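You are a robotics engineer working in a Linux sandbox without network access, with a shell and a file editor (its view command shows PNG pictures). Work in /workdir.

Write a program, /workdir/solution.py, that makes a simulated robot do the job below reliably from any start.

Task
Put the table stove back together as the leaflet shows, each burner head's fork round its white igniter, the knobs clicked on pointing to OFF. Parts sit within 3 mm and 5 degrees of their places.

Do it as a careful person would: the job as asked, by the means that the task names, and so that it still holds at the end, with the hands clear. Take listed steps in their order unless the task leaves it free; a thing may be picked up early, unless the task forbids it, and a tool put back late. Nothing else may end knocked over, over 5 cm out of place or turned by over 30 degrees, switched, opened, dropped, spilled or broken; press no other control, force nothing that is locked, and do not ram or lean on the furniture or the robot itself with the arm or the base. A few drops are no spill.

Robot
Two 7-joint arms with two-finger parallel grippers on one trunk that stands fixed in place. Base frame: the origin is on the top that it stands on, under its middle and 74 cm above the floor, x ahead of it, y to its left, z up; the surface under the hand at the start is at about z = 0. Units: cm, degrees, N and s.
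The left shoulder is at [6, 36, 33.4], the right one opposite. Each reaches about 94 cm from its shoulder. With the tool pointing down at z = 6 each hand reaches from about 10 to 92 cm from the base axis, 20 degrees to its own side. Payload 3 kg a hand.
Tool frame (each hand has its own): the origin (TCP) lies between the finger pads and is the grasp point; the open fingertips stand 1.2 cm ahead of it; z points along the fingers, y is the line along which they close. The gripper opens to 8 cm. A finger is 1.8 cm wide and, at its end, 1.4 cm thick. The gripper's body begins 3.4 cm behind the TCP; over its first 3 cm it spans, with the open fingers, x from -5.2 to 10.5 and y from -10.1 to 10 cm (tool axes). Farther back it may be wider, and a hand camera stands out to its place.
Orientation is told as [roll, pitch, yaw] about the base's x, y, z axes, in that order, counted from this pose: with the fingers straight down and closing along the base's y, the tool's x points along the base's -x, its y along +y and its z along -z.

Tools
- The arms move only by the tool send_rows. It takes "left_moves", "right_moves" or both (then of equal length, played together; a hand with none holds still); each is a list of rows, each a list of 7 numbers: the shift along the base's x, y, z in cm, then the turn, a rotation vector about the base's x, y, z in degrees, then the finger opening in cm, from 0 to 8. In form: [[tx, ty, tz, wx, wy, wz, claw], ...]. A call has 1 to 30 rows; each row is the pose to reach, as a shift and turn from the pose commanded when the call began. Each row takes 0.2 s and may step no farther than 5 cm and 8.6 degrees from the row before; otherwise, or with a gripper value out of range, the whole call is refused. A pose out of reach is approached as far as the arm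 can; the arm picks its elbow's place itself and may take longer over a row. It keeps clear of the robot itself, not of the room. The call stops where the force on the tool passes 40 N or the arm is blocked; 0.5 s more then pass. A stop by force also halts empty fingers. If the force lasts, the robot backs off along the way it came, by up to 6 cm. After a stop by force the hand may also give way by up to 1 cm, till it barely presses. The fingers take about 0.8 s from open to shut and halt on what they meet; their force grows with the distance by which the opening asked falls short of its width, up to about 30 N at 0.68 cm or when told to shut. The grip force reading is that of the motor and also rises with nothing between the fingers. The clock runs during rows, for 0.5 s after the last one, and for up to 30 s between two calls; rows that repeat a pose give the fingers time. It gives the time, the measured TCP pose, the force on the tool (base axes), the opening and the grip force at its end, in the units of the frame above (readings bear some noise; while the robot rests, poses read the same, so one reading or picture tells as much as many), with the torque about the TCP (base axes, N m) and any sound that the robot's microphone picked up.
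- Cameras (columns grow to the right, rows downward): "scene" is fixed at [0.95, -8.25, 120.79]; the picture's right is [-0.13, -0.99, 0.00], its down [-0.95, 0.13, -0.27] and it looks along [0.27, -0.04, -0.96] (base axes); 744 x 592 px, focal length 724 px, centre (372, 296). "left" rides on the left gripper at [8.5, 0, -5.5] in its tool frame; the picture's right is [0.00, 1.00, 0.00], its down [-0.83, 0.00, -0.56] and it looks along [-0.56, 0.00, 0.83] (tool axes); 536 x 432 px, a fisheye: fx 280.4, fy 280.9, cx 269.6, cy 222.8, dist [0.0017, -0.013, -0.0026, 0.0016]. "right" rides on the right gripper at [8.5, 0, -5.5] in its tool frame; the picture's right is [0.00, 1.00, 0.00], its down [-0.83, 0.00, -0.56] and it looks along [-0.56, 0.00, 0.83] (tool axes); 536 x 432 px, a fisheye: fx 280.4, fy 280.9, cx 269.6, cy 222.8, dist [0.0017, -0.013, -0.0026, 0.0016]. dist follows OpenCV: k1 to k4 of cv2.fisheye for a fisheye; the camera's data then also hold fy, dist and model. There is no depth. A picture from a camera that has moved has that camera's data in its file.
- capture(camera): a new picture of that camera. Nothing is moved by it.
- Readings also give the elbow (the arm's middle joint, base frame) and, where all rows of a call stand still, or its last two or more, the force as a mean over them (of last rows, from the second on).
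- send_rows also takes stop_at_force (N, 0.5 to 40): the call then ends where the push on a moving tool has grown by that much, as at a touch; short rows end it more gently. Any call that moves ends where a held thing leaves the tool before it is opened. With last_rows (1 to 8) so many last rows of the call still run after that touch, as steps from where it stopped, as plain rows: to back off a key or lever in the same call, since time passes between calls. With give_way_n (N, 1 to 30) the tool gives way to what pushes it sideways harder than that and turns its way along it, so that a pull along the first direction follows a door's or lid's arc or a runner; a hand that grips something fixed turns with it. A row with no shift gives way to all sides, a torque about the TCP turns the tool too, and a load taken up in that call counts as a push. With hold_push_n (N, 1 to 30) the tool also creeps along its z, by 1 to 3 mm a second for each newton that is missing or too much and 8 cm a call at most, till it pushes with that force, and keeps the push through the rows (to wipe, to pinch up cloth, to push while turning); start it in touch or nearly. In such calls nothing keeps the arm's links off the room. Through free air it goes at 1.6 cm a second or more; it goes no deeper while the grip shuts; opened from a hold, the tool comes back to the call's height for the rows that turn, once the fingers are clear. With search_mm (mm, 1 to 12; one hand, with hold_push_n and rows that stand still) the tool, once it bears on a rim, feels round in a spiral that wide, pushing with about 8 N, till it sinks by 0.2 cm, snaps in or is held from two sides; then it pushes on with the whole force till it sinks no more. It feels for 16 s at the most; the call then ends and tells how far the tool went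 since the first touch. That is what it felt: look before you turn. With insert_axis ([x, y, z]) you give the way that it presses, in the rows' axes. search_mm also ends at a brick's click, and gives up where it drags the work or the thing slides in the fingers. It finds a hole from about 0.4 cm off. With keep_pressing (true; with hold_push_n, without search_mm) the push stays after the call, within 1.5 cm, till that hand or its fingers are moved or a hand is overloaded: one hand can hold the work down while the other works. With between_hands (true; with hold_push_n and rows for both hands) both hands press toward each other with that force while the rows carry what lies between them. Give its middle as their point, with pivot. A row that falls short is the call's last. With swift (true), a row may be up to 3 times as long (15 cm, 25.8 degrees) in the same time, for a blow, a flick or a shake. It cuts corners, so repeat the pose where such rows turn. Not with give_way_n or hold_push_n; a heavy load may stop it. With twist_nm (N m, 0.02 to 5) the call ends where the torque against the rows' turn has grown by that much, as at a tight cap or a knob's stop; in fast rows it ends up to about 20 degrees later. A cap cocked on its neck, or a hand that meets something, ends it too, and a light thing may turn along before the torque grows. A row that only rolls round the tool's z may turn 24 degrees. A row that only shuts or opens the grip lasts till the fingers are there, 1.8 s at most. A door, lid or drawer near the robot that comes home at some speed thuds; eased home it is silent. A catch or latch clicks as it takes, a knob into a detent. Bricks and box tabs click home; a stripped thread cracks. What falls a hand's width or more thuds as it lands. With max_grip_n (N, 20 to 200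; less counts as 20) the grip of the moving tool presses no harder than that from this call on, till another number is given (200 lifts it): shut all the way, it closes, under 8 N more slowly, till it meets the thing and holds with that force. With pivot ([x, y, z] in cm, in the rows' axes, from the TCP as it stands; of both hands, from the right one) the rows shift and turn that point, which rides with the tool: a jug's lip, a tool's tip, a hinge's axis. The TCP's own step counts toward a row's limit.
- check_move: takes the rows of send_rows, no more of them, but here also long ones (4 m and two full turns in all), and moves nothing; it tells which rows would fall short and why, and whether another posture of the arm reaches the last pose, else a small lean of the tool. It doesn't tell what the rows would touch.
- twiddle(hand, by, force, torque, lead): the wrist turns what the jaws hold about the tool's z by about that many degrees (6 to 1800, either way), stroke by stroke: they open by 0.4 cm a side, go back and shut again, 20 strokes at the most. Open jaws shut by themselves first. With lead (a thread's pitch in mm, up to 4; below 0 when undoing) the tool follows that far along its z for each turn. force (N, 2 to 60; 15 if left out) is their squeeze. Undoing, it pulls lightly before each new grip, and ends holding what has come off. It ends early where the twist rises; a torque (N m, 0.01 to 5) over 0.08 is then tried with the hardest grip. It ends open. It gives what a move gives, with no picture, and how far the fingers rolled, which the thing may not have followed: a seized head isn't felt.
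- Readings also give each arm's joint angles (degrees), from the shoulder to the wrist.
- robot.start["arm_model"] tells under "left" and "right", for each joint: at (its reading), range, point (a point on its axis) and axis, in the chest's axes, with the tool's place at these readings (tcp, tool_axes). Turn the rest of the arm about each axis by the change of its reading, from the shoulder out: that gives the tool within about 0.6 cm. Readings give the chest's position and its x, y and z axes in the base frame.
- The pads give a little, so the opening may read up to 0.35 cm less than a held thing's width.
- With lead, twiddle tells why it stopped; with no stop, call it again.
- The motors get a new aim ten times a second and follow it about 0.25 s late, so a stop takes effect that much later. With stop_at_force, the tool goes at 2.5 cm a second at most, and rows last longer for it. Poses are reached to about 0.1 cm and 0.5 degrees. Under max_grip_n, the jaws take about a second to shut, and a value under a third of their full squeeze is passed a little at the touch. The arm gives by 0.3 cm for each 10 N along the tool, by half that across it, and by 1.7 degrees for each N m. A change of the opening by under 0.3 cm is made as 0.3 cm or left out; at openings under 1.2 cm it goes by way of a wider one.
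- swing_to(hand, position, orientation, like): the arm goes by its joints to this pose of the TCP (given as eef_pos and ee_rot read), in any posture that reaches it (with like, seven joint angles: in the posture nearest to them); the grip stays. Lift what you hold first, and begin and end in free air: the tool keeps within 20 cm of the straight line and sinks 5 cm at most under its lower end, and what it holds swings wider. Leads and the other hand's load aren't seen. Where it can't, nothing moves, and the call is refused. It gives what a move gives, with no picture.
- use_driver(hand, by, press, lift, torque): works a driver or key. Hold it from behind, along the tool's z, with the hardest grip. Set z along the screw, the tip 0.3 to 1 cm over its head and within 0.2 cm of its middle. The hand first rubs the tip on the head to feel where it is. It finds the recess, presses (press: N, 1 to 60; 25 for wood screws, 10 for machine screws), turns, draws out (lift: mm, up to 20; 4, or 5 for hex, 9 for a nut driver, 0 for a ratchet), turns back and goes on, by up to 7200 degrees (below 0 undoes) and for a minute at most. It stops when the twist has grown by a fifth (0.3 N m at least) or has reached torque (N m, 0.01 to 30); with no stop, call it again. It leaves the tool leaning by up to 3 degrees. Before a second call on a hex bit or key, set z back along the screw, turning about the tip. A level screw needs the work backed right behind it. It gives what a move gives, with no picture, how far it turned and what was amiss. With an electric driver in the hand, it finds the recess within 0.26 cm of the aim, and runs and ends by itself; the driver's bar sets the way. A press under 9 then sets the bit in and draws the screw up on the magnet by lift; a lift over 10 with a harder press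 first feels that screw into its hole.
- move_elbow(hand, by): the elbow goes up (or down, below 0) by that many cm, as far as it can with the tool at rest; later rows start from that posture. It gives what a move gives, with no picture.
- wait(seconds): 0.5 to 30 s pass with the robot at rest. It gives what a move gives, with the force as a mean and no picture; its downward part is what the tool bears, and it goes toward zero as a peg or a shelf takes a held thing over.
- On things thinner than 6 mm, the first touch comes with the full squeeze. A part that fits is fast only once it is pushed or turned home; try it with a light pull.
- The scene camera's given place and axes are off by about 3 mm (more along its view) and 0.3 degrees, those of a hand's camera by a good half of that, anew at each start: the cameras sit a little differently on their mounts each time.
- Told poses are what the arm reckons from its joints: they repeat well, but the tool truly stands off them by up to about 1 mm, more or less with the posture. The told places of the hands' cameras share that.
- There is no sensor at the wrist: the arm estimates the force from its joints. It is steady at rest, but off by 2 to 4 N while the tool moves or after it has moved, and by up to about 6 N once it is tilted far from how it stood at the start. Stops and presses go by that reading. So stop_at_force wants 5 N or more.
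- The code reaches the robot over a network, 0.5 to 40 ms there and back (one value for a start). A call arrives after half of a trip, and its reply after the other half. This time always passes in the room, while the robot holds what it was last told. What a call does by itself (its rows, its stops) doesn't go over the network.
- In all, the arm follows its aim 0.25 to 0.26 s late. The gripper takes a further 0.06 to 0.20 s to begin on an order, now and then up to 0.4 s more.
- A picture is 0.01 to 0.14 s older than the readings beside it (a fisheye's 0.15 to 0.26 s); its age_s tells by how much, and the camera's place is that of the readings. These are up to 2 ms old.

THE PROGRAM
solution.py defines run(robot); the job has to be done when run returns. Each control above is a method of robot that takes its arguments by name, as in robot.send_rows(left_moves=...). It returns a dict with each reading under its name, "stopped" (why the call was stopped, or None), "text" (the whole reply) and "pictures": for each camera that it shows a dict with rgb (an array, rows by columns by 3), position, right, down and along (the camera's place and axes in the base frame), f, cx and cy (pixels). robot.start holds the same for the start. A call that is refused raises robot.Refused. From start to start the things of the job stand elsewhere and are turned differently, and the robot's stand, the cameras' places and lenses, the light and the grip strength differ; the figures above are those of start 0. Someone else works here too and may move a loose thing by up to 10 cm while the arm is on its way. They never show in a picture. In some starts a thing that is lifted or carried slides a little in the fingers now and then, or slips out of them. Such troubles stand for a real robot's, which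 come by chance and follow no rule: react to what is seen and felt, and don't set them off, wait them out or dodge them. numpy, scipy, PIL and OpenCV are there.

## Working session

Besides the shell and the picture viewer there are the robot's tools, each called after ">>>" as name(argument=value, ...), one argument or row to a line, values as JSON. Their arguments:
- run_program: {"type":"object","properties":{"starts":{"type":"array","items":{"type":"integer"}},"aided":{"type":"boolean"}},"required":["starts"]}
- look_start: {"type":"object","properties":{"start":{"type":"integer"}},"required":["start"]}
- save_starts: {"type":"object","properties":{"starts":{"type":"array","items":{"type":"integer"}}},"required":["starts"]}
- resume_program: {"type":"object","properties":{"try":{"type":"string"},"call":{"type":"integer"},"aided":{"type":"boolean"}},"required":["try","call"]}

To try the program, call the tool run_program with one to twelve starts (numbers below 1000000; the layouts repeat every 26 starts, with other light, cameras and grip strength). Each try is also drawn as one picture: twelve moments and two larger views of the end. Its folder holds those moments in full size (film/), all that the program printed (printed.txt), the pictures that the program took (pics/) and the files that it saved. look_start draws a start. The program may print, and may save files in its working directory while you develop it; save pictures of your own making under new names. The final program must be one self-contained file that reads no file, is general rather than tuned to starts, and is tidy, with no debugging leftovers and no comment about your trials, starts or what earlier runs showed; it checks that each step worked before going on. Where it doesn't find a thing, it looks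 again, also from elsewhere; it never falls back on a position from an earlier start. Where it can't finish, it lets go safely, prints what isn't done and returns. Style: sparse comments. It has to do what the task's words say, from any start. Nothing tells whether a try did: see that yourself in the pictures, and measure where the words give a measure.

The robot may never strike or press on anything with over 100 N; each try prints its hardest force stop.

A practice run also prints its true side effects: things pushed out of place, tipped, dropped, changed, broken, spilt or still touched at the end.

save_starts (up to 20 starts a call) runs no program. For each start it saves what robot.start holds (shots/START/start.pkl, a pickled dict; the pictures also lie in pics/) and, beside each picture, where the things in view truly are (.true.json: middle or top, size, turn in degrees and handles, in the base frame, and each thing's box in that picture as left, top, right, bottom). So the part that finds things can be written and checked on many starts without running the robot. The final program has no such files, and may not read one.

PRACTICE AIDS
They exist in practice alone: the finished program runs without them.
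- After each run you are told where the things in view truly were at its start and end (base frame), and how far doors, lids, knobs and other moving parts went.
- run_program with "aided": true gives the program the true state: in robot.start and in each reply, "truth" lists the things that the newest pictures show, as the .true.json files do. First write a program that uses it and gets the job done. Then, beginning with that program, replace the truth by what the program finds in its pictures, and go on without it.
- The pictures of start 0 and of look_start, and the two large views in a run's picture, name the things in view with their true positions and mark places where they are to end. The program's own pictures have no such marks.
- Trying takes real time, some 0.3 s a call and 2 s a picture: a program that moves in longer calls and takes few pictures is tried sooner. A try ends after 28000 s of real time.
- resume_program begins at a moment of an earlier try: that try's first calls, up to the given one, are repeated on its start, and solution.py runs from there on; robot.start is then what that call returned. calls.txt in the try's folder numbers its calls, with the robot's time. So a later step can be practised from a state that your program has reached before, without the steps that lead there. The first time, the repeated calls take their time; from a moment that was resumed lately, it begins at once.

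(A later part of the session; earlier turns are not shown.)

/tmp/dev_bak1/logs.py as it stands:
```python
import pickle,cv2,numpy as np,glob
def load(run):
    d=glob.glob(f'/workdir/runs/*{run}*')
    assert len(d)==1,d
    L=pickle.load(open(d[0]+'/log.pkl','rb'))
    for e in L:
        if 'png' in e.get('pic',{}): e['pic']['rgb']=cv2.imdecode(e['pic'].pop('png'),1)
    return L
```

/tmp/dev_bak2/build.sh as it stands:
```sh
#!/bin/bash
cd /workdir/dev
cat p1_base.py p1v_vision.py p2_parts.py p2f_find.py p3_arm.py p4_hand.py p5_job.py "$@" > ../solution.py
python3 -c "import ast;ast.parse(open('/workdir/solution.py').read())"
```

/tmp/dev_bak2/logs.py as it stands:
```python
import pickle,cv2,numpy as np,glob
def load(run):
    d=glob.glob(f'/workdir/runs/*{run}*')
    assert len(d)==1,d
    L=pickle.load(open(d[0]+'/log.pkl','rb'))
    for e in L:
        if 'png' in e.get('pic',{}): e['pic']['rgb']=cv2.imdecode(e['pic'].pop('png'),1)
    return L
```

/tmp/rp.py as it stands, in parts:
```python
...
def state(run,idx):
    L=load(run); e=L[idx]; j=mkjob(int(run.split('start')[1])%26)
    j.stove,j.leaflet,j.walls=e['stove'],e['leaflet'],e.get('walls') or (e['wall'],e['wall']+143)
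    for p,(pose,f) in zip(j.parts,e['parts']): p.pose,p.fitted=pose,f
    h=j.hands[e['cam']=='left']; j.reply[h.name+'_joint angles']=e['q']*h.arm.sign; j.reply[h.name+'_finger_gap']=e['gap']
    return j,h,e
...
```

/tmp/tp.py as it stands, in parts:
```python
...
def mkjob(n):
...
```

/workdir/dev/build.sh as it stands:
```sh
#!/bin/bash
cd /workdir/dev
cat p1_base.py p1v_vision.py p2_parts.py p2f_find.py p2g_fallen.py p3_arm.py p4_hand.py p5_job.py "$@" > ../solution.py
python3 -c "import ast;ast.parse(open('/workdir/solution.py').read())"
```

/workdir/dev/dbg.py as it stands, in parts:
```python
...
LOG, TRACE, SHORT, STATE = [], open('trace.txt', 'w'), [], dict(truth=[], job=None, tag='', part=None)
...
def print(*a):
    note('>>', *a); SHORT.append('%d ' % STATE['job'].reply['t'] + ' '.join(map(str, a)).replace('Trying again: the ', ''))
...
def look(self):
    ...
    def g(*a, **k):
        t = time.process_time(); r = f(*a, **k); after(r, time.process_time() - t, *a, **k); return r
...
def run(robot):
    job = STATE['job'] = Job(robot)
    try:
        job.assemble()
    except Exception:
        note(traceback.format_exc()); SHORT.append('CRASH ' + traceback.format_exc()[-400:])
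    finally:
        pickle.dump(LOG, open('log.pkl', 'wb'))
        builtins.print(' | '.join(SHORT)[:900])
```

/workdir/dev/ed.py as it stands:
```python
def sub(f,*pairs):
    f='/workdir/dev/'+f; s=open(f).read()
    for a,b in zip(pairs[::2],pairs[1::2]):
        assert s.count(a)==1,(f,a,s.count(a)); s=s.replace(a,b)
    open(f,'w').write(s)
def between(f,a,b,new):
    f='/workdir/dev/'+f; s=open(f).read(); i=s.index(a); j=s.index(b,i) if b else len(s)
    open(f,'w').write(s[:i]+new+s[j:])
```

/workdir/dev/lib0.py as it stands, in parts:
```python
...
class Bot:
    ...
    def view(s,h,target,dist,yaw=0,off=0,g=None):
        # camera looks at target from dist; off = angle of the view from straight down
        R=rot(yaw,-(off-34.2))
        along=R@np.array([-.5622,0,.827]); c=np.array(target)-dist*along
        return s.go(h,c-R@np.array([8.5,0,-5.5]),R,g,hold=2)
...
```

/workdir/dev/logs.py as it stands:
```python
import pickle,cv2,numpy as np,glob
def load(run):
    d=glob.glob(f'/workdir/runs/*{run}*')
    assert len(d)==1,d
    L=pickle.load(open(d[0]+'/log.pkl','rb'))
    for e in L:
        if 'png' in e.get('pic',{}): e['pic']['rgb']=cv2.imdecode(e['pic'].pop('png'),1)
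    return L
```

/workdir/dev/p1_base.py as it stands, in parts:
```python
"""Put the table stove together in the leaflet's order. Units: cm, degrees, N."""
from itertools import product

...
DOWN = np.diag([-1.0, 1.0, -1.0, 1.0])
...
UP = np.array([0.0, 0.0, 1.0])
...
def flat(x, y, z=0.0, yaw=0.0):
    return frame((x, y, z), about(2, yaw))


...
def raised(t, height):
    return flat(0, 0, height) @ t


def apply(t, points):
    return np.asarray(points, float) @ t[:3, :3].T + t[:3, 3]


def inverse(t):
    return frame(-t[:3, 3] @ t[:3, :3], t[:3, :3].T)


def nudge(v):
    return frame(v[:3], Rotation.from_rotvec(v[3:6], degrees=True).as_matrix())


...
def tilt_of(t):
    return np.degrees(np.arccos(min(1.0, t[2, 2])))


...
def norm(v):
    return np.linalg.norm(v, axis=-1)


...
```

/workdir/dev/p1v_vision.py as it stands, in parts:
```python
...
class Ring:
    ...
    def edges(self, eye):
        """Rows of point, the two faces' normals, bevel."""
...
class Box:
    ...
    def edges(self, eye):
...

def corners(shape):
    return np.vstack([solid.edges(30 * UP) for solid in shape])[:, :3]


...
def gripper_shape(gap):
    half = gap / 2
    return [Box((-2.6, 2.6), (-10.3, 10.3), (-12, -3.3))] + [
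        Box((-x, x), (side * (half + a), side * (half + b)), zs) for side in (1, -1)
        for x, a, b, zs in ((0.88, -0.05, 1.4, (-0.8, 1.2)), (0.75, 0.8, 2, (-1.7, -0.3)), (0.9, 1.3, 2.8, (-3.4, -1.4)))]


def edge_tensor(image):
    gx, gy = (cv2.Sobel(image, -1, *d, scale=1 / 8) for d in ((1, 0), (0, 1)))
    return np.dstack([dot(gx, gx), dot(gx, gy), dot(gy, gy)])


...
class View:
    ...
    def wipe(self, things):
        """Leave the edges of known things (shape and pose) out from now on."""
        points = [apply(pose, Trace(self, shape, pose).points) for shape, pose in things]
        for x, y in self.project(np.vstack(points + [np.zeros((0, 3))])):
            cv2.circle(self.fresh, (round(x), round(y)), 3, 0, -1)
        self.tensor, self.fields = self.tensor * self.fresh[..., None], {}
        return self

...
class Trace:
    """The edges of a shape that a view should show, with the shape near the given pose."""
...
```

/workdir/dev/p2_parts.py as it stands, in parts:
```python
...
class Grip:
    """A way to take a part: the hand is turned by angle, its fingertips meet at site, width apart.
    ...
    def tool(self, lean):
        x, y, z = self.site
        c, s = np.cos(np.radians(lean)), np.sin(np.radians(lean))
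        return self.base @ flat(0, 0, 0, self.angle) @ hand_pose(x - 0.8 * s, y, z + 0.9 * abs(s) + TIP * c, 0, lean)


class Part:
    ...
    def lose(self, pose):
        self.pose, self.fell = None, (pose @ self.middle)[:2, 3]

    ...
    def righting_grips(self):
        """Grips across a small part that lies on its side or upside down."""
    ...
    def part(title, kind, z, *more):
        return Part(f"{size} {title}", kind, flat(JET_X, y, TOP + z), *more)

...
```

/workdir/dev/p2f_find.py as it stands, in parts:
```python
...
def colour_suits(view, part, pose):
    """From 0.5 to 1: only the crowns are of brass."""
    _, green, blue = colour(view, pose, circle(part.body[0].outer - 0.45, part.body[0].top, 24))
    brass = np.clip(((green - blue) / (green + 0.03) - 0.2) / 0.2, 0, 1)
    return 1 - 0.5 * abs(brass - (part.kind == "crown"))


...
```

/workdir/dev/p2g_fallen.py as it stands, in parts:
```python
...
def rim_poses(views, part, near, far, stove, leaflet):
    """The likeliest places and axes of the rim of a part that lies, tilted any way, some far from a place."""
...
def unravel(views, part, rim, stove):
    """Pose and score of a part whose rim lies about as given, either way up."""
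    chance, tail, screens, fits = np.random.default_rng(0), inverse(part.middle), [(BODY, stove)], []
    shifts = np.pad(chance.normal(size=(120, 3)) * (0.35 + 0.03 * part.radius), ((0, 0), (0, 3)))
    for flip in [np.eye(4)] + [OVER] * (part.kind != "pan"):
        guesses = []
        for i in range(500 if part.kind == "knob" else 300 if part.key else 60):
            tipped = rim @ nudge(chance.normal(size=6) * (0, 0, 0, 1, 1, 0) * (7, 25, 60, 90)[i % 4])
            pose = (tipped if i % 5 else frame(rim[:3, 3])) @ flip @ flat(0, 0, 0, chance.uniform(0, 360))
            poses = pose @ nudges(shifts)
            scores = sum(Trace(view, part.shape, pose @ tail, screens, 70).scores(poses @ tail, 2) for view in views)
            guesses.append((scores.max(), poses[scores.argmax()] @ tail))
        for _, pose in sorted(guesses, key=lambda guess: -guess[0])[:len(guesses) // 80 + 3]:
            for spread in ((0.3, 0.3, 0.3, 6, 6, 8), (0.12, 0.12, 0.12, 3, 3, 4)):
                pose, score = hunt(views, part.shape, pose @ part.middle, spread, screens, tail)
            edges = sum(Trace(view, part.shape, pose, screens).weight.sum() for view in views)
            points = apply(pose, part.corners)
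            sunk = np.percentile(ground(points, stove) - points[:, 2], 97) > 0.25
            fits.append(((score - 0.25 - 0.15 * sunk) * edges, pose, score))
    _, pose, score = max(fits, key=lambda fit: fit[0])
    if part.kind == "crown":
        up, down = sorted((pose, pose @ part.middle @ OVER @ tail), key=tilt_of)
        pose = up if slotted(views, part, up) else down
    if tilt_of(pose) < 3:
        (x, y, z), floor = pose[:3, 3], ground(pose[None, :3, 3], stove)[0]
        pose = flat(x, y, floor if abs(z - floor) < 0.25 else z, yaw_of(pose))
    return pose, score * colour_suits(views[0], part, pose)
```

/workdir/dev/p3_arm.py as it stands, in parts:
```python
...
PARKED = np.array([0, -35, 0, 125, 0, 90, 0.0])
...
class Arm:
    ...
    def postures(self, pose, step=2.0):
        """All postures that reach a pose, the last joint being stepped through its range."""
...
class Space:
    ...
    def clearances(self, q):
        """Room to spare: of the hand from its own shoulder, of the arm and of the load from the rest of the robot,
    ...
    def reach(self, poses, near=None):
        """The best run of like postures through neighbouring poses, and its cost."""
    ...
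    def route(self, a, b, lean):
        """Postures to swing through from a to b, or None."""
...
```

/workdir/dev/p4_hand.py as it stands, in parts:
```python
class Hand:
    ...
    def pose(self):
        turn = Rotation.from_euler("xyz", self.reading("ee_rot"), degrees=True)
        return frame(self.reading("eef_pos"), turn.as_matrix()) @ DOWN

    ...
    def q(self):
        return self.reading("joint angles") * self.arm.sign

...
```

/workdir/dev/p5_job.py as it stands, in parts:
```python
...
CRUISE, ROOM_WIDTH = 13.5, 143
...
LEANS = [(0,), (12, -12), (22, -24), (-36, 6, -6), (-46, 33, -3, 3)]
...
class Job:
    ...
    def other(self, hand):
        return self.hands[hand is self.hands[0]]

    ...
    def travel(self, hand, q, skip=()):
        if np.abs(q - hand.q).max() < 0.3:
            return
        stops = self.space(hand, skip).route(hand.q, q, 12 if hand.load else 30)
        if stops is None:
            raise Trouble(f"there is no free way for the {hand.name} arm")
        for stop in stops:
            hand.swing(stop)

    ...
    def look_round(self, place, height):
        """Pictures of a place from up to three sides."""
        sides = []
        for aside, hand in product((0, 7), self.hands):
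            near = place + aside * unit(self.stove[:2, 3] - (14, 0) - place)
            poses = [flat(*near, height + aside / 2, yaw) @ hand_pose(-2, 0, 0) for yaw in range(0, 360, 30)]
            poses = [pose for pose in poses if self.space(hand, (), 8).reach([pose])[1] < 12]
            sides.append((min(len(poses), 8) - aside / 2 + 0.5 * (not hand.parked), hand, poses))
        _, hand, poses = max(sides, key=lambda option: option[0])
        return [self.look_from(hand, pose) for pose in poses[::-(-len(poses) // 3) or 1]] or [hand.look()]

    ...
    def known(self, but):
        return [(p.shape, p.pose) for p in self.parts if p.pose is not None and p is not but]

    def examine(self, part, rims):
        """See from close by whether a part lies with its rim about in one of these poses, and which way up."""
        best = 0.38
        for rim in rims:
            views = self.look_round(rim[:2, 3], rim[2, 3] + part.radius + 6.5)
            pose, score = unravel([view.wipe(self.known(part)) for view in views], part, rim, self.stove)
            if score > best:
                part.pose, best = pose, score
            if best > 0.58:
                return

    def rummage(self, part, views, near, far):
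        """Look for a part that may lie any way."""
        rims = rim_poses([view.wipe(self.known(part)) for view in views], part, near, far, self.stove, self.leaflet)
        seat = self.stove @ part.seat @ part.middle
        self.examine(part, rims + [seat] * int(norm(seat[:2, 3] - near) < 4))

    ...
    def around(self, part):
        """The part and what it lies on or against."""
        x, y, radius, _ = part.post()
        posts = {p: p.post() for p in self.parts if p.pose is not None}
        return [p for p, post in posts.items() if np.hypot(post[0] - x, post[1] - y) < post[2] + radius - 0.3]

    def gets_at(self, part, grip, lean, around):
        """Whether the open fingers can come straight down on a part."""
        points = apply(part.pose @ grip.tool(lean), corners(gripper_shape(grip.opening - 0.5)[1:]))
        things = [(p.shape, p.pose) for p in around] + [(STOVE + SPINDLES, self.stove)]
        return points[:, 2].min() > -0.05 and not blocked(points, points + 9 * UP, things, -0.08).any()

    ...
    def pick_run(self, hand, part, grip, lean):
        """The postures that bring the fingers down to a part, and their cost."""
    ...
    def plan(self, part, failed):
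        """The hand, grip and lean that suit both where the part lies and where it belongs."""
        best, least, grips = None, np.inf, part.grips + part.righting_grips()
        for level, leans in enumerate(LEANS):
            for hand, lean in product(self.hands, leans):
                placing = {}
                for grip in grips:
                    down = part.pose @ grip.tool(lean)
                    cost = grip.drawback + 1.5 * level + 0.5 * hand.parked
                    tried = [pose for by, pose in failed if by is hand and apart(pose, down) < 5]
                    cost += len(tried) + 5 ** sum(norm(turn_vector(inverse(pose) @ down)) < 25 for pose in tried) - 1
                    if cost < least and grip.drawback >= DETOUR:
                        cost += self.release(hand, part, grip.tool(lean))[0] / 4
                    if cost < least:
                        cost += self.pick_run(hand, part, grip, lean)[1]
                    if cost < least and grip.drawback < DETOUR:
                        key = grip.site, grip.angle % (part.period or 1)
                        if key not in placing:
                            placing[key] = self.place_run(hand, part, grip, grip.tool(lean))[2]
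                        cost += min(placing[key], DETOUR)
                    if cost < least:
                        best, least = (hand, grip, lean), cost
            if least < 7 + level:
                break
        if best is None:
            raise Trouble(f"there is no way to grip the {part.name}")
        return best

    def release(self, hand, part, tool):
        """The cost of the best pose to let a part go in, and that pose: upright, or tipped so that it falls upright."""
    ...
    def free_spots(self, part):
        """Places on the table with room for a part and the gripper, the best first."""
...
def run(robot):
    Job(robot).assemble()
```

```bash
cd /workdir/runs && for s in 78 84 88; do echo == $s; grep -B4 -m1 "no way to grip" 020_start$s/trace.txt | cut -c1-200; done; echo == 82; awk '$1>340 && $1<790' 020_start82/trace.txt | cut -c1-190 | awk '!/no free way/ || !n++' | grep -v "sight" | head -70
```

```text
== 78
 570.1 >> Trying again: DROP seat small burner head.
 585.4   #68 rims [ 42.88 -16.48] [array([ 42.39, -16.91,   8.09]), array([ 69.44, -34.26,   5.49]), array([ 51.93, -15.22,  11.38])]
 611.5   #71 unravel small burner head [ 42.39 -16.91   8.09] 3 0.46 err [-0.06 -0.07  0.06] yaw 8.5 tilt 41.6/41 true [42.7, -17.6, 8.1] cpu 38
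 642.5   #74 unravel small burner head [ 69.44 -34.26   5.49] 1 0.83 err [ 27.54 -15.8   -3.7 ] yaw 105.3 tilt 179.5/41 true [42.7, -17.6, 8.1] cpu 6
 642.5 >> Trying again: there is no way to grip the small burner head.
== 84
  96.5   #14 inspect large drip pan 0.75 err [ 0.02 -0.    0.06] yaw -0.6 tilt 0.8/1 true [28.6, 32.6, 14.0] gap 0.13
 103.3 >> Trying again: DROP stove large drip pan.
 117.1   #15 rims [37.46 14.6 ] [array([37.25, 14.7 ,  7.18])]
 142.0   #18 unravel large drip pan [37.25 14.7   7.18] 3 0.65 err [-0.12  0.03 -0.36] yaw 147.5 tilt 173.4/9 true [37.3, 14.6, 7.7] cpu 18
 142.0 >> Trying again: there is no way to grip the large drip pan.
== 88
 100.7   #14 inspect large drip pan 0.70 err [-0.03  0.03 -0.04] yaw 0.3 tilt 1.0/1 true [26.6, 16.4, 14.1] gap 0.14
 106.5 >> Trying again: DROP part large drip pan.
 125.6   #15 rims [ 34.62 -53.11] [array([ 33.19, -54.4 ,   2.32])]
 150.9   #18 unravel large drip pan [ 33.19 -54.4    2.32] 3 0.53 err [0.01 0.02 0.01] yaw 15.5 tilt 164.4/15 true [33.0, -54.1, 2.4] cpu 18
 150.9 >> Trying again: there is no way to grip the large drip pan.
== 82
 345.6 >> Trying again: DROP stove small burner head.
 362.9   #45 rims [48.   -6.89] [array([47.75, -7.6 ,  7.65]), array([52.47, 10.28, 10.73]), array([ 52.88, -10.76,  11.18])]
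 390.9   #48 unravel small burner head [47.75 -7.6   7.65] 3 0.50 err [ 0.05  0.01 -0.04] yaw -0.8 tilt 16.4/16 true [47.0, -8.1, 7.9] cpu 39
 437.0   #51 unravel small burner head [52.47 10.28 10.73] 3 0.31 err [ 6.76 18.44  1.79] yaw 39.2 tilt 102.6/16 true [47.0, -8.1, 7.9] cpu 35
 484.3   #54 unravel small burner head [ 52.88 -10.76  11.18] 3 0.34 err [ 7.54 -4.25  2.78] yaw 43.0 tilt 100.5/16 true [47.0, -8.1, 7.9] cpu 33
 484.3 PLAN small burner head [47.7  -7.51  7.18] left 150 [0.   0.   0.12] 0 cpu 0.3
 521.0   #57 locate small burner head 0.53 err [ 0.04 -0.02  0.02] yaw -0.1 tilt 17.0/16 true [47.0, -8.1, 7.9] gap 5.49
 523.7   #58 locate small burner head 0.60 err [ 0.   -0.01  0.05] yaw -0.1 tilt 16.7/16 true [47.0, -8.1, 7.9] gap 5.49
 527.3      send_rows left [47.41 -7.84  9.44] F [-0.1, 0.2, 1.8] gap 5.49 | the force on the tool changed by as much as was asked; the commanded p | []
 527.3 >> Trying again: the fingers did not get down to the small burner head.
 529.0 PLAN small burner head [47.65 -7.52  7.27] right 150 [0.   0.   0.12] 0 cpu 0.2
 537.0   #59 locate small burner head 0.48 err [-0.03  0.02  0.05] yaw -0.5 tilt 16.5/16 true [47.0, -8.1, 7.9] gap 5.47
 539.5   #60 locate small burner head 0.53 err [-0.    0.06  0.05] yaw -0.6 tilt 16.0/16 true [47.0, -8.1, 7.9] gap 5.47
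 542.9      send_rows right [47.38 -7.76  9.47] F [-2.0, -0.1, -2.1] gap 5.47 | the force on the tool changed by as much as was asked; the commanded p | []
 542.9 >> Trying again: the fingers did not get down to the small burner head.
 544.7 PLAN small burner head [47.65 -7.46  7.26] right 195 [0.   0.   0.12] 0 cpu 0.2
 549.0   #61 locate small burner head 0.48 err [-0.    0.01  0.05] yaw -0.9 tilt 16.9/16 true [47.0, -8.1, 7.9] gap 5.47
 551.5   #62 locate small burner head 0.51 err [-0.03 -0.02  0.05] yaw -0.5 tilt 16.5/16 true [47.0, -8.1, 7.9] gap 5.47
 555.4      send_rows right [47.36 -7.73  8.98] F [-1.4, -0.8, 1.3] gap 5.47 | the force on the tool changed by as much as was asked; the commanded p | []
 555.4 >> Trying again: the fingers did not get down to the small burner head.
 557.3 PLAN small burner head [47.62 -7.54  7.27] right -30 [0.   0.   0.12] 0 cpu 0.5
 563.9   #63 locate small burner head 0.47 err [0.04 0.02 0.04] yaw -1.2 tilt 16.3/16 true [47.0, -8.1, 7.9] gap 5.47
 566.5   #64 locate small burner head 0.43 err [ 0.06 -0.01  0.06] yaw -1.0 tilt 16.2/16 true [47.0, -8.1, 7.9] gap 5.47
 570.0      send_rows right [47.45 -7.87  9.5 ] F [-1.2, -0.2, -0.3] gap 5.47 | the force on the tool changed by as much as was asked; the commanded p | []
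 570.0 >> Trying again: the fingers did not get down to the small burner head.
 571.7 PLAN small burner head [47.71 -7.53  7.27] left 180 [0.   0.   0.12] 0 cpu 0.5
 582.2   #65 locate small burner head 0.58 err [-0.   -0.03  0.06] yaw -0.8 tilt 17.2/16 true [47.0, -8.1, 7.9] gap 5.49
 582.2 PLAN small burner head [47.66 -7.54  7.29] left -30 [0.   0.   0.12] 0 cpu 0.4
 591.1   #66 locate small burner head 0.50 err [ 0.14 -0.03  0.08] yaw 6.9 tilt 15.9/16 true [47.0, -8.1, 7.9] gap 5.49
 591.1 PLAN small burner head [47.73 -7.48  7.29] left 180 [0.   0.   0.12] 0 cpu 0.5
 600.1   #67 locate small burner head 0.55 err [ 0.04 -0.08  0.1 ] yaw -0.3 tilt 17.1/16 true [47.0, -8.1, 7.9] gap 5.49
 602.7   #68 locate small burner head 0.55 err [-0.   -0.05  0.08] yaw -0.3 tilt 16.6/16 true [47.0, -8.1, 7.9] gap 5.49
 606.7      send_rows left [47.38 -7.87  8.89] F [0.7, 1.2, 2.2] gap 5.49 | the force on the tool changed by as much as was asked; the commanded p | []
 606.7 >> Trying again: the fingers did not get down to the small burner head.
 608.7 PLAN small burner head [47.65 -7.56  7.3 ] left 30 [0.   0.   0.12] 0 cpu 0.5
 615.5   #69 locate small burner head 0.56 err [0.04 0.04 0.11] yaw -0.7 tilt 15.9/16 true [47.0, -8.1, 7.9] gap 5.49
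 615.5 PLAN small burner head [47.69 -7.47  7.32] left 15 [0.   0.   0.12] 0 cpu 0.5
 620.0   #70 locate small burner head 0.62 err [0.06 0.05 0.11] yaw -0.6 tilt 16.3/16 true [47.0, -8.1, 7.9] gap 5.49
 622.5   #71 locate small burner head 0.57 err [0.05 0.05 0.1 ] yaw -0.7 tilt 16.3/16 true [47.0, -8.1, 7.9] gap 5.49
 631.3   #72 inspect small burner head 0.60 err [ 0.05 -0.    0.01] yaw -0.9 tilt 16.4/17 true [47.0, -8.1, 14.2] gap 3.82
 636.8   #73 inspect small burner head 0.61 err [-0.03  0.04 -0.02] yaw 0.3 tilt 0.2/1 true [45.6, -10.6, 13.7] gap 3.82
 639.5   #74 inspect small burner head 0.64 err [0.03 0.02 0.03] yaw -0.4 tilt 0.3/1 true [45.5, -10.6, 9.8] gap 3.82
 645.2      send_rows left [ 44.8  -10.66   7.88] F [1.2, 1.2, 0.3] gap 3.82 | the force on the tool changed by as much as was asked; the commanded p | []
 645.2   high 0.01
 649.3   #75 verify small burner head 0.64 err [-0.   -0.02  0.03] yaw 0.6 tilt 1.3/0 true [45.5, -10.6, 7.2] gap 4.83
 649.3 FITTED small burner head [-0.01 -0.05] 1.8
 649.3 PLAN large flame crown [ 17.6  -18.53   0.  ] left 15 [0.   0.   0.12] 0 cpu 6.7
 661.2   #76 match large flame crown 0.46 err [-0.02  0.05  0.  ] yaw 0.0 tilt 0.0/0 true [17.8, -18.6, 0.6]
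 664.4   #77 locate 0.48 moved [0.01 0.02] -0.00
 672.5   #78 inspect large flame crown 0.75 err [ 0.06 -0.01  0.05] yaw 0.0 tilt 0.2/0 true [17.7, -18.5, 14.1] gap 5.57
 681.2 >> Trying again: DROP edge large flame crown.
 702.2   #79 rims [30.19 -0.29] [array([24.54, -0.61,  0.48])]
 731.0   #82 unravel large flame crown [24.54 -0.61  0.48] 3 0.77 err [ 0.09  0.06 -0.03] yaw 0.0 tilt 179.7/180 true [24.5, -0.5, 0.6] cpu 11
 731.0 PLAN large flame crown [24.59 -0.45  1.17] left 150 [0.   0.   0.12] -46 cpu 9.9
 756.8   #85 locate large flame crown 0.95 err [ 0.06  0.07 -0.02] yaw 0.0 tilt 179.0/180 true [24.5, -0.5, 0.6] gap 7.07
 759.5   #86 locate large flame crown 0.91 err [ 0.06  0.03 -0.03] yaw 0.0 tilt 179.7/180 true [24.5, -0.5, 0.6] gap 7.07
 768.0   #87 inspect large flame crown 0.88 err [ 0.03  0.01 -0.  ] yaw 0.0 tilt 179.2/179 true [24.5, -0.4, 12.9] gap 5.55
 768.0 >> Trying again: the large flame crown has to be taken another way.
 781.3      send_rows left [ 32.58 -35.53  11.19] F [3.3, 0.6, 0.1] gap 7.05 | None | ['heard: thud']
 784.9 >> Trying again: there is no free way for the left arm.
 784.9 >> Stopping: the large flame crown is not to be seen.
```

```bash
cd /workdir/runs && grep -h "unravel\|>>" 020_start80/trace.txt 020_start86/trace.txt | cut -c1-190; grep -h REFUSED 020*/trace.txt | cut -c1-330; cat /tmp/rp.py
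```

```text
  99.5 >> Trying again: the large drip pan hangs askew.
 139.2 >> Trying again: the large drip pan slipped out of the fingers.
 182.3   #22 unravel large drip pan [41.4   3.76  6.58] 3 0.56 err [-0.02 -0.01  0.  ] yaw 0.9 tilt 0.0/0 true [41.5, 3.8, 6.7] cpu 19
 258.2 >> Trying again: DROP here small drip pan.
 302.3   #37 unravel small drip pan [ 31.81 -33.31   0.53] 3 0.48 err [-0.05  0.05  0.  ] yaw 0.1 tilt 0.0/0 true [31.9, -33.3, 0.7] cpu 17
 435.1 >> Trying again: the small burner head has to be taken another way.
 569.2 >> Trying again: DROP tumble small flame crown.
 626.3   #80 unravel small flame crown [ 31.85 -34.91   0.22] 3 0.44 err [-0.   -0.03  0.  ] yaw 0.0 tilt 0.0/0 true [31.8, -35.2, 0.6] cpu 12
 794.5 >> Trying again: the small pan support slipped out of the fingers.
 838.1   #112 unravel small pan support [ 60.6  -29.32   0.35] 3 0.62 err [0.04 0.01 0.  ] yaw -0.0 tilt 0.0/0 true [60.5, -29.3, 2.6] cpu 60
 895.5 >> Trying again: DROP stove small pan support.
 936.4   #121 unravel small pan support [46.41 -6.49  7.77] 3 0.66 err [-0.02  0.02 -0.  ] yaw 0.4 tilt 18.0/18 true [47.5, -6.2, 10.4] cpu 51
1064.6 >> Trying again: DROP edge gas knob.
1106.0   #142 unravel gas knob [30.22  4.09  6.6 ] 3 0.62 err [0.02 0.06 0.01] yaw 0.5 tilt 0.0/0 true [30.2, 4.1, 7.4] cpu 47
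1210.0 >> The stove is together.
 162.1 >> Trying again: DROP here small drip pan.
 201.3   #24 unravel small drip pan [ 22.65 -39.55   0.92] 3 0.80 err [-0.04 -0.04  0.  ] yaw -0.7 tilt 0.0/0 true [22.7, -39.5, 0.7] cpu 16
 299.8 >> Trying again: DROP part large burner head.
 349.0   #39 unravel large burner head [  8.4  -12.39   1.96] 3 0.56 err [-0.06  0.   -0.01] yaw -0.7 tilt 0.0/0 true [7.7, -12.1, 2.1] cpu 34
 466.4 >> Trying again: DROP stove small burner head.
 509.9   #55 unravel small burner head [ 36.86 -11.39   6.73] 3 0.58 err [-0.02 -0.11  0.  ] yaw 1.2 tilt 0.0/0 true [36.8, -10.5, 6.9] cpu 33
 554.0   #58 unravel small burner head [ 57.45 -15.02   6.43] 3 0.30 err [22.18 -4.16 -1.39] yaw 52.8 tilt 55.3/0 true [36.8, -10.5, 6.9] cpu 33
 593.9   #61 unravel small burner head [ 57.67 -20.22   6.26] 3 0.22 err [19.83 -9.69 -2.13] yaw -118.9 tilt 107.4/0 true [36.8, -10.5, 6.9] cpu 38
 731.8 >> Trying again: DROP edge small flame crown.
 777.8   #83 unravel small flame crown [ 49.14 -27.     6.04] 3 0.51 err [0.04 0.04 0.  ] yaw 0.0 tilt 0.0/0 true [49.0, -27.5, 6.6] cpu 10
 805.2   #86 unravel small flame crown [53.11 -9.33 11.94] 3 0.18 err [ 5.64 17.92  5.26] yaw 0.0 tilt 99.1/0 true [49.0, -27.5, 6.6] cpu 12
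 835.1   #89 unravel small flame crown [ 33.99 -26.01   6.02] 3 0.32 err [-14.88   1.3   -1.63] yaw 0.0 tilt 148.8/0 true [49.0, -27.5, 6.6] cpu 8
 901.4 >> Trying again: DROP stove large burner cap.
 947.8   #104 unravel large burner cap [49.76  0.78  8.24] 3 0.71 err [-0.03 -0.04  0.01] yaw 0.0 tilt 20.9/20 true [49.6, 0.8, 8.2] cpu 11
1060.7 >> Trying again: DROP part large pan support.
1100.9   #128 unravel large pan support [42.29 -5.16  8.18] 3 0.73 err [ 0.   -0.07 -0.01] yaw 0.1 tilt 15.7/16 true [42.2, -5.7, 10.5] cpu 57
1189.6 >> Trying again: DROP part small pan support.
1228.9   #143 unravel small pan support [48.42 -7.25  8.88] 3 0.69 err [ 0.05 -0.11 -0.08] yaw 0.2 tilt 26.5/27 true [48.2, -8.1, 11.1] cpu 64
1363.5 >> Trying again: DROP here gas knob.
1411.0   #164 unravel gas knob [ 11.24 -18.34   0.57] 3 0.82 err [-0.07  0.04  0.01] yaw -1.3 tilt 0.0/0 true [11.2, -18.3, 1.4] cpu 46
1524.9 >> The stove is together.
 456.4    REFUSED swing_to the right arm refused a move: it found no way there; nothing moved [ -35.    3.   17.  146. -158.  -26.  -78.] [  30.  -11.  -22.  170.  -68.    6. -138.]
 460.0    REFUSED swing_to the right arm refused a move: it found no way there; nothing moved [  -8.   -4.    3.  158. -114.  -10. -106.] [  30.  -11.  -22.  170.  -68.    6. -138.]
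exec(open('/tmp/tp.py').read().split("if __name__")[0])
from logs import load
def state(run,idx):
    L=load(run); e=L[idx]; j=mkjob(int(run.split('start')[1])%26)
    j.stove,j.leaflet,j.walls=e['stove'],e['leaflet'],e.get('walls') or (e['wall'],e['wall']+143)
    for p,(pose,f) in zip(j.parts,e['parts']): p.pose,p.fitted=pose,f
    h=j.hands[e['cam']=='left']; j.reply[h.name+'_joint angles']=e['q']*h.arm.sign; j.reply[h.name+'_finger_gap']=e['gap']
    return j,h,e
def show(j,h,stops,skip=()):
    a=h.q; sp=j.space(h,skip)
    for b in stops:
        Q=np.linspace(a,b,9); print(' to',b.round(),[h.arm.tool(q)[:3,3].round().tolist() for q in Q[::2]],sp.clearances(Q).min(0)); a=b
```

```bash
cd /workdir/runs/020_start82 && grep -n "" calls.txt | awk '/ 77[0-9]\.| 78[0-9]\./' | cut -c1-260 | head -20; tail -3 calls.txt | cut -c1-300
```

```text
381:381 773.3 s swing_to
382:382 775.4 s swing_to
383:383 776.4 s swing_to
384:384 779.9 s send_rows
385:385 781.3 s send_rows
386:386 783.0 s send_rows
387:387 784.9 s send_rows
386 783.0 s send_rows
387 784.9 s send_rows
388 818.5 s swing_to
```

```bash
cd /workdir/dev && cat > /tmp/d1.py <<'EOF'
exec(open('/tmp/rp.py').read())
j,h,e=state('020_start82',87); part=j.parts[4]; h.load=part; h.hold=e['hold']; h.grip=Grip(0,(0,0,0),5.54)
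space=j.space(h,[part],h.grip.opening); pose=j.release(h,part,inverse(h.hold))[1]
for limit,spot in product((8,20),j.free_spots(part)[:120:4]):
    downs=[flat(*spot,0,yaw)@pose@inverse(h.hold) for yaw in range(0,360,30)]
    runs=[space.reach([raised(d,CRUISE),raised(d,4),d],h.q) for d in downs]
    (run,cost),down=min(zip(runs,downs),key=lambda o:o[0][1])
    if cost<limit: break
print(spot,cost,down,run); q=run[0]; h.load=None; part.pose=None
pickle.dump(q,open('/tmp/q.pkl','wb'))
sp=j.space(h); print(sp.clearances(np.array([q,PARKED])), h.arm.tool(PARKED)[:3,3])
Q=np.linspace(q,PARKED,12)
for x,c in zip(Q,sp.clearances(Q)): t=h.arm.tool(x); print(t[:3,3],round(tilt_of(t@DOWN)),c)
print(sp.route(q,PARKED,30))
EOF
python3 /tmp/d1.py
```

```text
[ 32 -36] 3.4410068493470494 [[  0.1   0.6  -0.8  32.5]
 [  0.1  -0.8  -0.6 -35.6]
 [ -1.   -0.   -0.1  10.9]
 [  0.    0.    0.    1. ]] [[-33.7  56.3 -32.8  74.4 -62.7  71.6 121. ]
 [-39.3  65.1 -25.2  68.5 -66.1  74.  127. ]
 [-42.8  69.5 -20.3  64.2 -69.1  76.2 129. ]]
[[34.   9.5 98.7 16.  11.5  9.7]
 [23.9 20.3 98.7 29.  44.3 45.3]] [41.8 36.  51.6]
[ 32.5 -35.6  24.4] 84 [34.   9.5 98.7 16.  11.5  9.7]
[ 36.1 -31.4  27. ] 75 [33.7  8.4 98.7 16.3 12.7 13.4]
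[ 39.8 -26.4  29.6] 66 [33.2  8.1 98.7 13.8 16.  14.7]
[ 43.2 -20.7  32.1] 57 [32.6 10.4 98.7 12.1 15.9 18.6]
[ 46.3 -14.4  34.7] 48 [31.8 14.5 98.7 11.3 15.5 23.9]
[48.8 -7.5 37.5] 39 [31.  19.2 98.7 11.4 16.4 26.9]
[50.4 -0.2 40.3] 31 [30.1 19.9 98.7 12.3 19.  30.7]
[50.9  7.5 43.1] 23 [29.  20.  98.7 13.3 22.9 33. ]
[50.3 15.1 45.7] 17 [27.9 20.  98.7 15.9 27.8 36.3]
[48.5 22.6 48.1] 10 [26.6 20.1 98.7 19.9 33.2 40.1]
[45.6 29.6 50.1] 5 [25.3 20.2 98.7 25.1 39.4 43.1]
[41.8 36.  51.6] 0 [23.9 20.3 98.7 29.  44.3 45.3]
[array([  0., -35.,   0., 125.,   0.,  90.,   0.])]
```

```bash
cd /workdir/dev && cat > /tmp/d2.py <<'EOF'
exec(open('/tmp/rp.py').read())
j,h,e=state('020_start82',85); part=j.parts[4]
G=part.righting_grips(); print(len(G))
for lean in (0,22,33,-36,-46):
    r=j.release(h,part,G[0].tool(lean)); print(lean,r[0],tilt_of(r[1]),r[1][2,3],np.sort([j.pick_run(hh,part,g,lean)[1] for g in G for hh in j.hands])[:4])
q=pickle.load(open('/tmp/q.pkl','rb')); t=raised(h.arm.tool(q),-6.2); Q=h.arm.postures(t); q=Q[norm(Q-q).argmin()]; part.pose=None
sp=j.space(h); print(q,sp.clearances(q)); print(sp.route(q,PARKED,30))
print(j.other(h).q)
EOF
python3 /tmp/d2.py
```

```text
24
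0 inf 0.0 0.0 [2.6 2.6 3.5 3.5]
22 181.98098885102343 70.0 5.792448031143562 [4.7 4.9 5.1 5.6]
33 113.86501296539379 59.99999999999999 5.683226433795651 [inf inf inf inf]
-36 147.35814750112178 54.99999999999999 11.283677249042443 [1.6 2.1 3.1 3.7]
-46 119.08432909376404 45.00000000000001 11.302460164369686 [1.9 2.6 9.6 inf]
[-36.8  61.9 -28.8  71.2 -64.   72.6 125. ] [34.2 13.5 98.7 16.   8.6  4.7]
[array([  0., -35.,   0., 125.,   0.,  90.,   0.])]
[  0. -35.   0. 125.   0.  90.   0.]
```

```bash
cd /workdir/dev && python3 - <<'EOF'
from ed import *
sub('p2g_fallen.py','''            tipped = rim @ nudge(chance.normal(size=6) * (0, 0, 0, 1, 1, 0) * (7, 25, 60, 90)[i % 4])
''','''            tip = max(6, (0, 50, 110, 170)[i % 4] / part.radius)
            tipped = rim @ nudge(chance.normal(size=6) * (0, 0, 0, tip, tip, 0))
''',
'''    return pose, score * colour_suits(views[0], part, pose)
''','''    shown = sum(Trace(view, part.shape, pose, screens).share for view in views)
    return pose, score * colour_suits(views[0], part, pose) * min(1, shown)
''')
sub('p5_job.py','''            if best > 0.58:
''','''            if best > 0.44:
''',
'''        stops = self.space(hand, skip).route(hand.q, q, 12 if hand.load else 30)
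        if stops is None:
''','''        space = self.space(hand, skip)
        stops = space.route(hand.q, q, 12 if hand.load else 30)
        if stops is None and not hand.load:
            there, back = space.route(hand.q, PARKED, 30), space.route(PARKED, q, 30)
            stops = there and back and there + back
        if stops is None:
''',
'''        points = apply(part.pose @ grip.tool(lean), corners(gripper_shape(grip.opening - 0.5)[1:]))
''','''        points = apply(part.pose @ grip.tool(lean), finger_points(grip.opening))
''','''points + 9 * UP, things, -0.08)''','''points + 9 * UP, things, 0.02)''',
'''        if best is None:
            raise''','''        if best is None:
            part.lose(part.pose)
            raise''',
''' or 1]] or [hand.look()]''',''' or 1]]''',
'''            views = self.look_round(rim[:2, 3], rim[2, 3] + part.radius + 6.5)
            pose, score = unravel([view.wipe(self.known(part)) for view in views], part, rim, self.stove)
''','''            views = [view.wipe(self.known(part)) for view in self.look_round(rim[:2, 3], rim[2, 3] + part.radius + 6.5)]
            pose, score = unravel(views, part, rim, self.stove) if views else (None, 0)
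''',
'''        rims = rim_poses([view.wipe(self.known(part)) for view in views], part, near, far, self.stove, self.leaflet)
''','''        views = [view.wipe(self.known(part)) for view in views]
        rims = rim_poses(views, part, near, far, self.stove, self.leaflet) if views else []
''')
sub('p1v_vision.py','''def corners(shape):
    return np.vstack([solid.edges(30 * UP) for solid in shape])[:, :3]
''','''def corners(shape, far=30):
    return np.vstack([solid.edges(far * UP) for solid in shape])[:, :3]
''',
'''def edge_tensor''','''@cache
def finger_points(opening):
    """The edges of the open fingers, with some play."""
    return corners(gripper_shape(opening - 0.5)[1:] + gripper_shape(opening + 0.2)[1:], 8)


def edge_tensor''')
sub('p1_base.py','from itertools','from functools import cache\nfrom itertools')
EOF
cat > /tmp/d3.py <<'EOF'
exec(open('/tmp/rp.py').read())
j,h,e=state('020_start82',57); part=j.parts[3]; t0=time.time()
A=j.around(part); print([p.name for p in A], len(finger_points(5.5)))
for lean in (0,12,-12): print(lean,[(g.angle,g.site[2]) for g in part.grips if j.gets_at(part,g,lean,A)])
print(time.time()-t0)
j=mkjob(2)
for p in j.parts:
    if p.pose is not None: print(p.name,len(p.grips),[sum(j.gets_at(p,g,l,[p]) for g in p.grips) for l in sum(LEANS,())])
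EOF
python3 /tmp/d3.py; sed -i 's/things, 0.02)/things, -0.08)/' p5_job.py; python3 /tmp/d3.py | tail -13;  sed -i 's/things, -0.08)/things, 0.02)/' p5_job.py
```

```text
['small drip pan', 'small burner head'] 1736
0 [(0, 1.35), (15, 1.35), (30, 1.35), (45, 1.35), (60, 1.35), (135, 1.35), (150, 1.35), (165, 1.35), (180, 1.35), (195, 1.35), (210, 1.35), (225, 1.35), (240, 1.35), (315, 1.35), (330, 1.35), (345, 1.35)]
12 [(0, 1.35), (15, 1.35), (30, 1.35), (45, 1.35), (60, 1.35), (75, 1.35), (135, 1.35), (150, 1.35), (165, 1.35), (180, 1.35), (195, 1.35), (210, 1.35), (225, 1.35), (240, 1.35), (300, 1.35), (315, 1.35), (330, 1.35), (345, 1.35)]
-12 [(0, 1.35), (15, 1.35), (30, 1.35), (45, 1.35), (60, 1.35), (120, 1.35), (135, 1.35), (150, 1.35), (165, 1.35), (180, 1.35), (195, 1.35), (210, 1.35), (225, 1.35), (240, 1.35), (255, 1.35), (315, 1.35), (330, 1.35), (345, 1.35)]
0.8603689670562744
large drip pan 48 [48, 48, 48, 48, 48, 48, 48, 48, 48, 48, 48, 48]
small drip pan 48 [48, 48, 48, 48, 48, 48, 48, 48, 48, 48, 48, 48]
large burner head 36 [36, 36, 36, 36, 36, 36, 36, 36, 36, 36, 36, 36]
small burner head 36 [20, 20, 20, 19, 19, 17, 19, 19, 16, 17, 19, 19]
large flame crown 48 [48, 48, 48, 48, 48, 48, 48, 48, 48, 48, 48, 48]
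small flame crown 48 [48, 48, 48, 48, 48, 48, 48, 48, 48, 48, 48, 48]
large burner cap 48 [48, 48, 48, 48, 48, 48, 48, 48, 48, 48, 48, 48]
small burner cap 48 [48, 48, 48, 48, 48, 48, 48, 48, 48, 48, 48, 48]
large pan support 8 [8, 8, 8, 8, 8, 8, 8, 8, 8, 8, 8, 8]
small pan support 8 [8, 8, 8, 8, 8, 8, 8, 8, 8, 8, 8, 8]
coffee pot ring 48 [28, 28, 28, 26, 26, 24, 26, 26, 24, 26, 28, 28]
gas knob 56 [56, 56, 56, 56, 56, 56, 56, 56, 56, 56, 56, 56]
gas knob 56 [56, 54, 54, 50, 50, 45, 56, 56, 43, 47, 56, 56]
large drip pan 48 [48, 48, 48, 48, 48, 48, 48, 48, 48, 48, 48, 48]
small drip pan 48 [48, 48, 48, 48, 48, 48, 48, 48, 48, 48, 48, 48]
large burner head 36 [36, 36, 36, 36, 36, 36, 36, 36, 36, 36, 36, 36]
small burner head 36 [22, 22, 22, 20, 20, 19, 23, 23, 17, 19, 23, 23]
large flame crown 48 [48, 48, 48, 48, 48, 48, 48, 48, 48, 48, 48, 48]
small flame crown 48 [48, 48, 48, 48, 48, 48, 48, 48, 48, 48, 48, 48]
large burner cap 48 [48, 48, 48, 48, 48, 48, 48, 48, 48, 48, 48, 48]
small burner cap 48 [48, 48, 48, 48, 48, 48, 48, 48, 48, 48, 48, 48]
large pan support 8 [8, 8, 8, 8, 8, 8, 8, 8, 8, 8, 8, 8]
small pan support 8 [8, 8, 8, 8, 8, 8, 8, 8, 8, 8, 8, 8]
coffee pot ring 48 [28, 28, 28, 28, 28, 26, 28, 28, 24, 26, 28, 28]
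gas knob 56 [56, 56, 56, 56, 56, 56, 56, 56, 56, 56, 56, 56]
gas knob 56 [56, 56, 56, 52, 50, 49, 56, 56, 45, 49, 56, 56]
```

```bash
cd /workdir/dev && python3 - <<'EOF'
from ed import *
sub('dbg.py',"""builtins.print(' | '.join(SHORT)[:900])""","""builtins.print(' | '.join(s for i, s in enumerate(SHORT) if not i or s.split(' ', 1)[-1] != SHORT[i - 1].split(' ', 1)[-1]).replace('Trying again: ', '')[:900])""")
EOF
./build.sh dbg.py inj2.py
```

```text
(no output)
```

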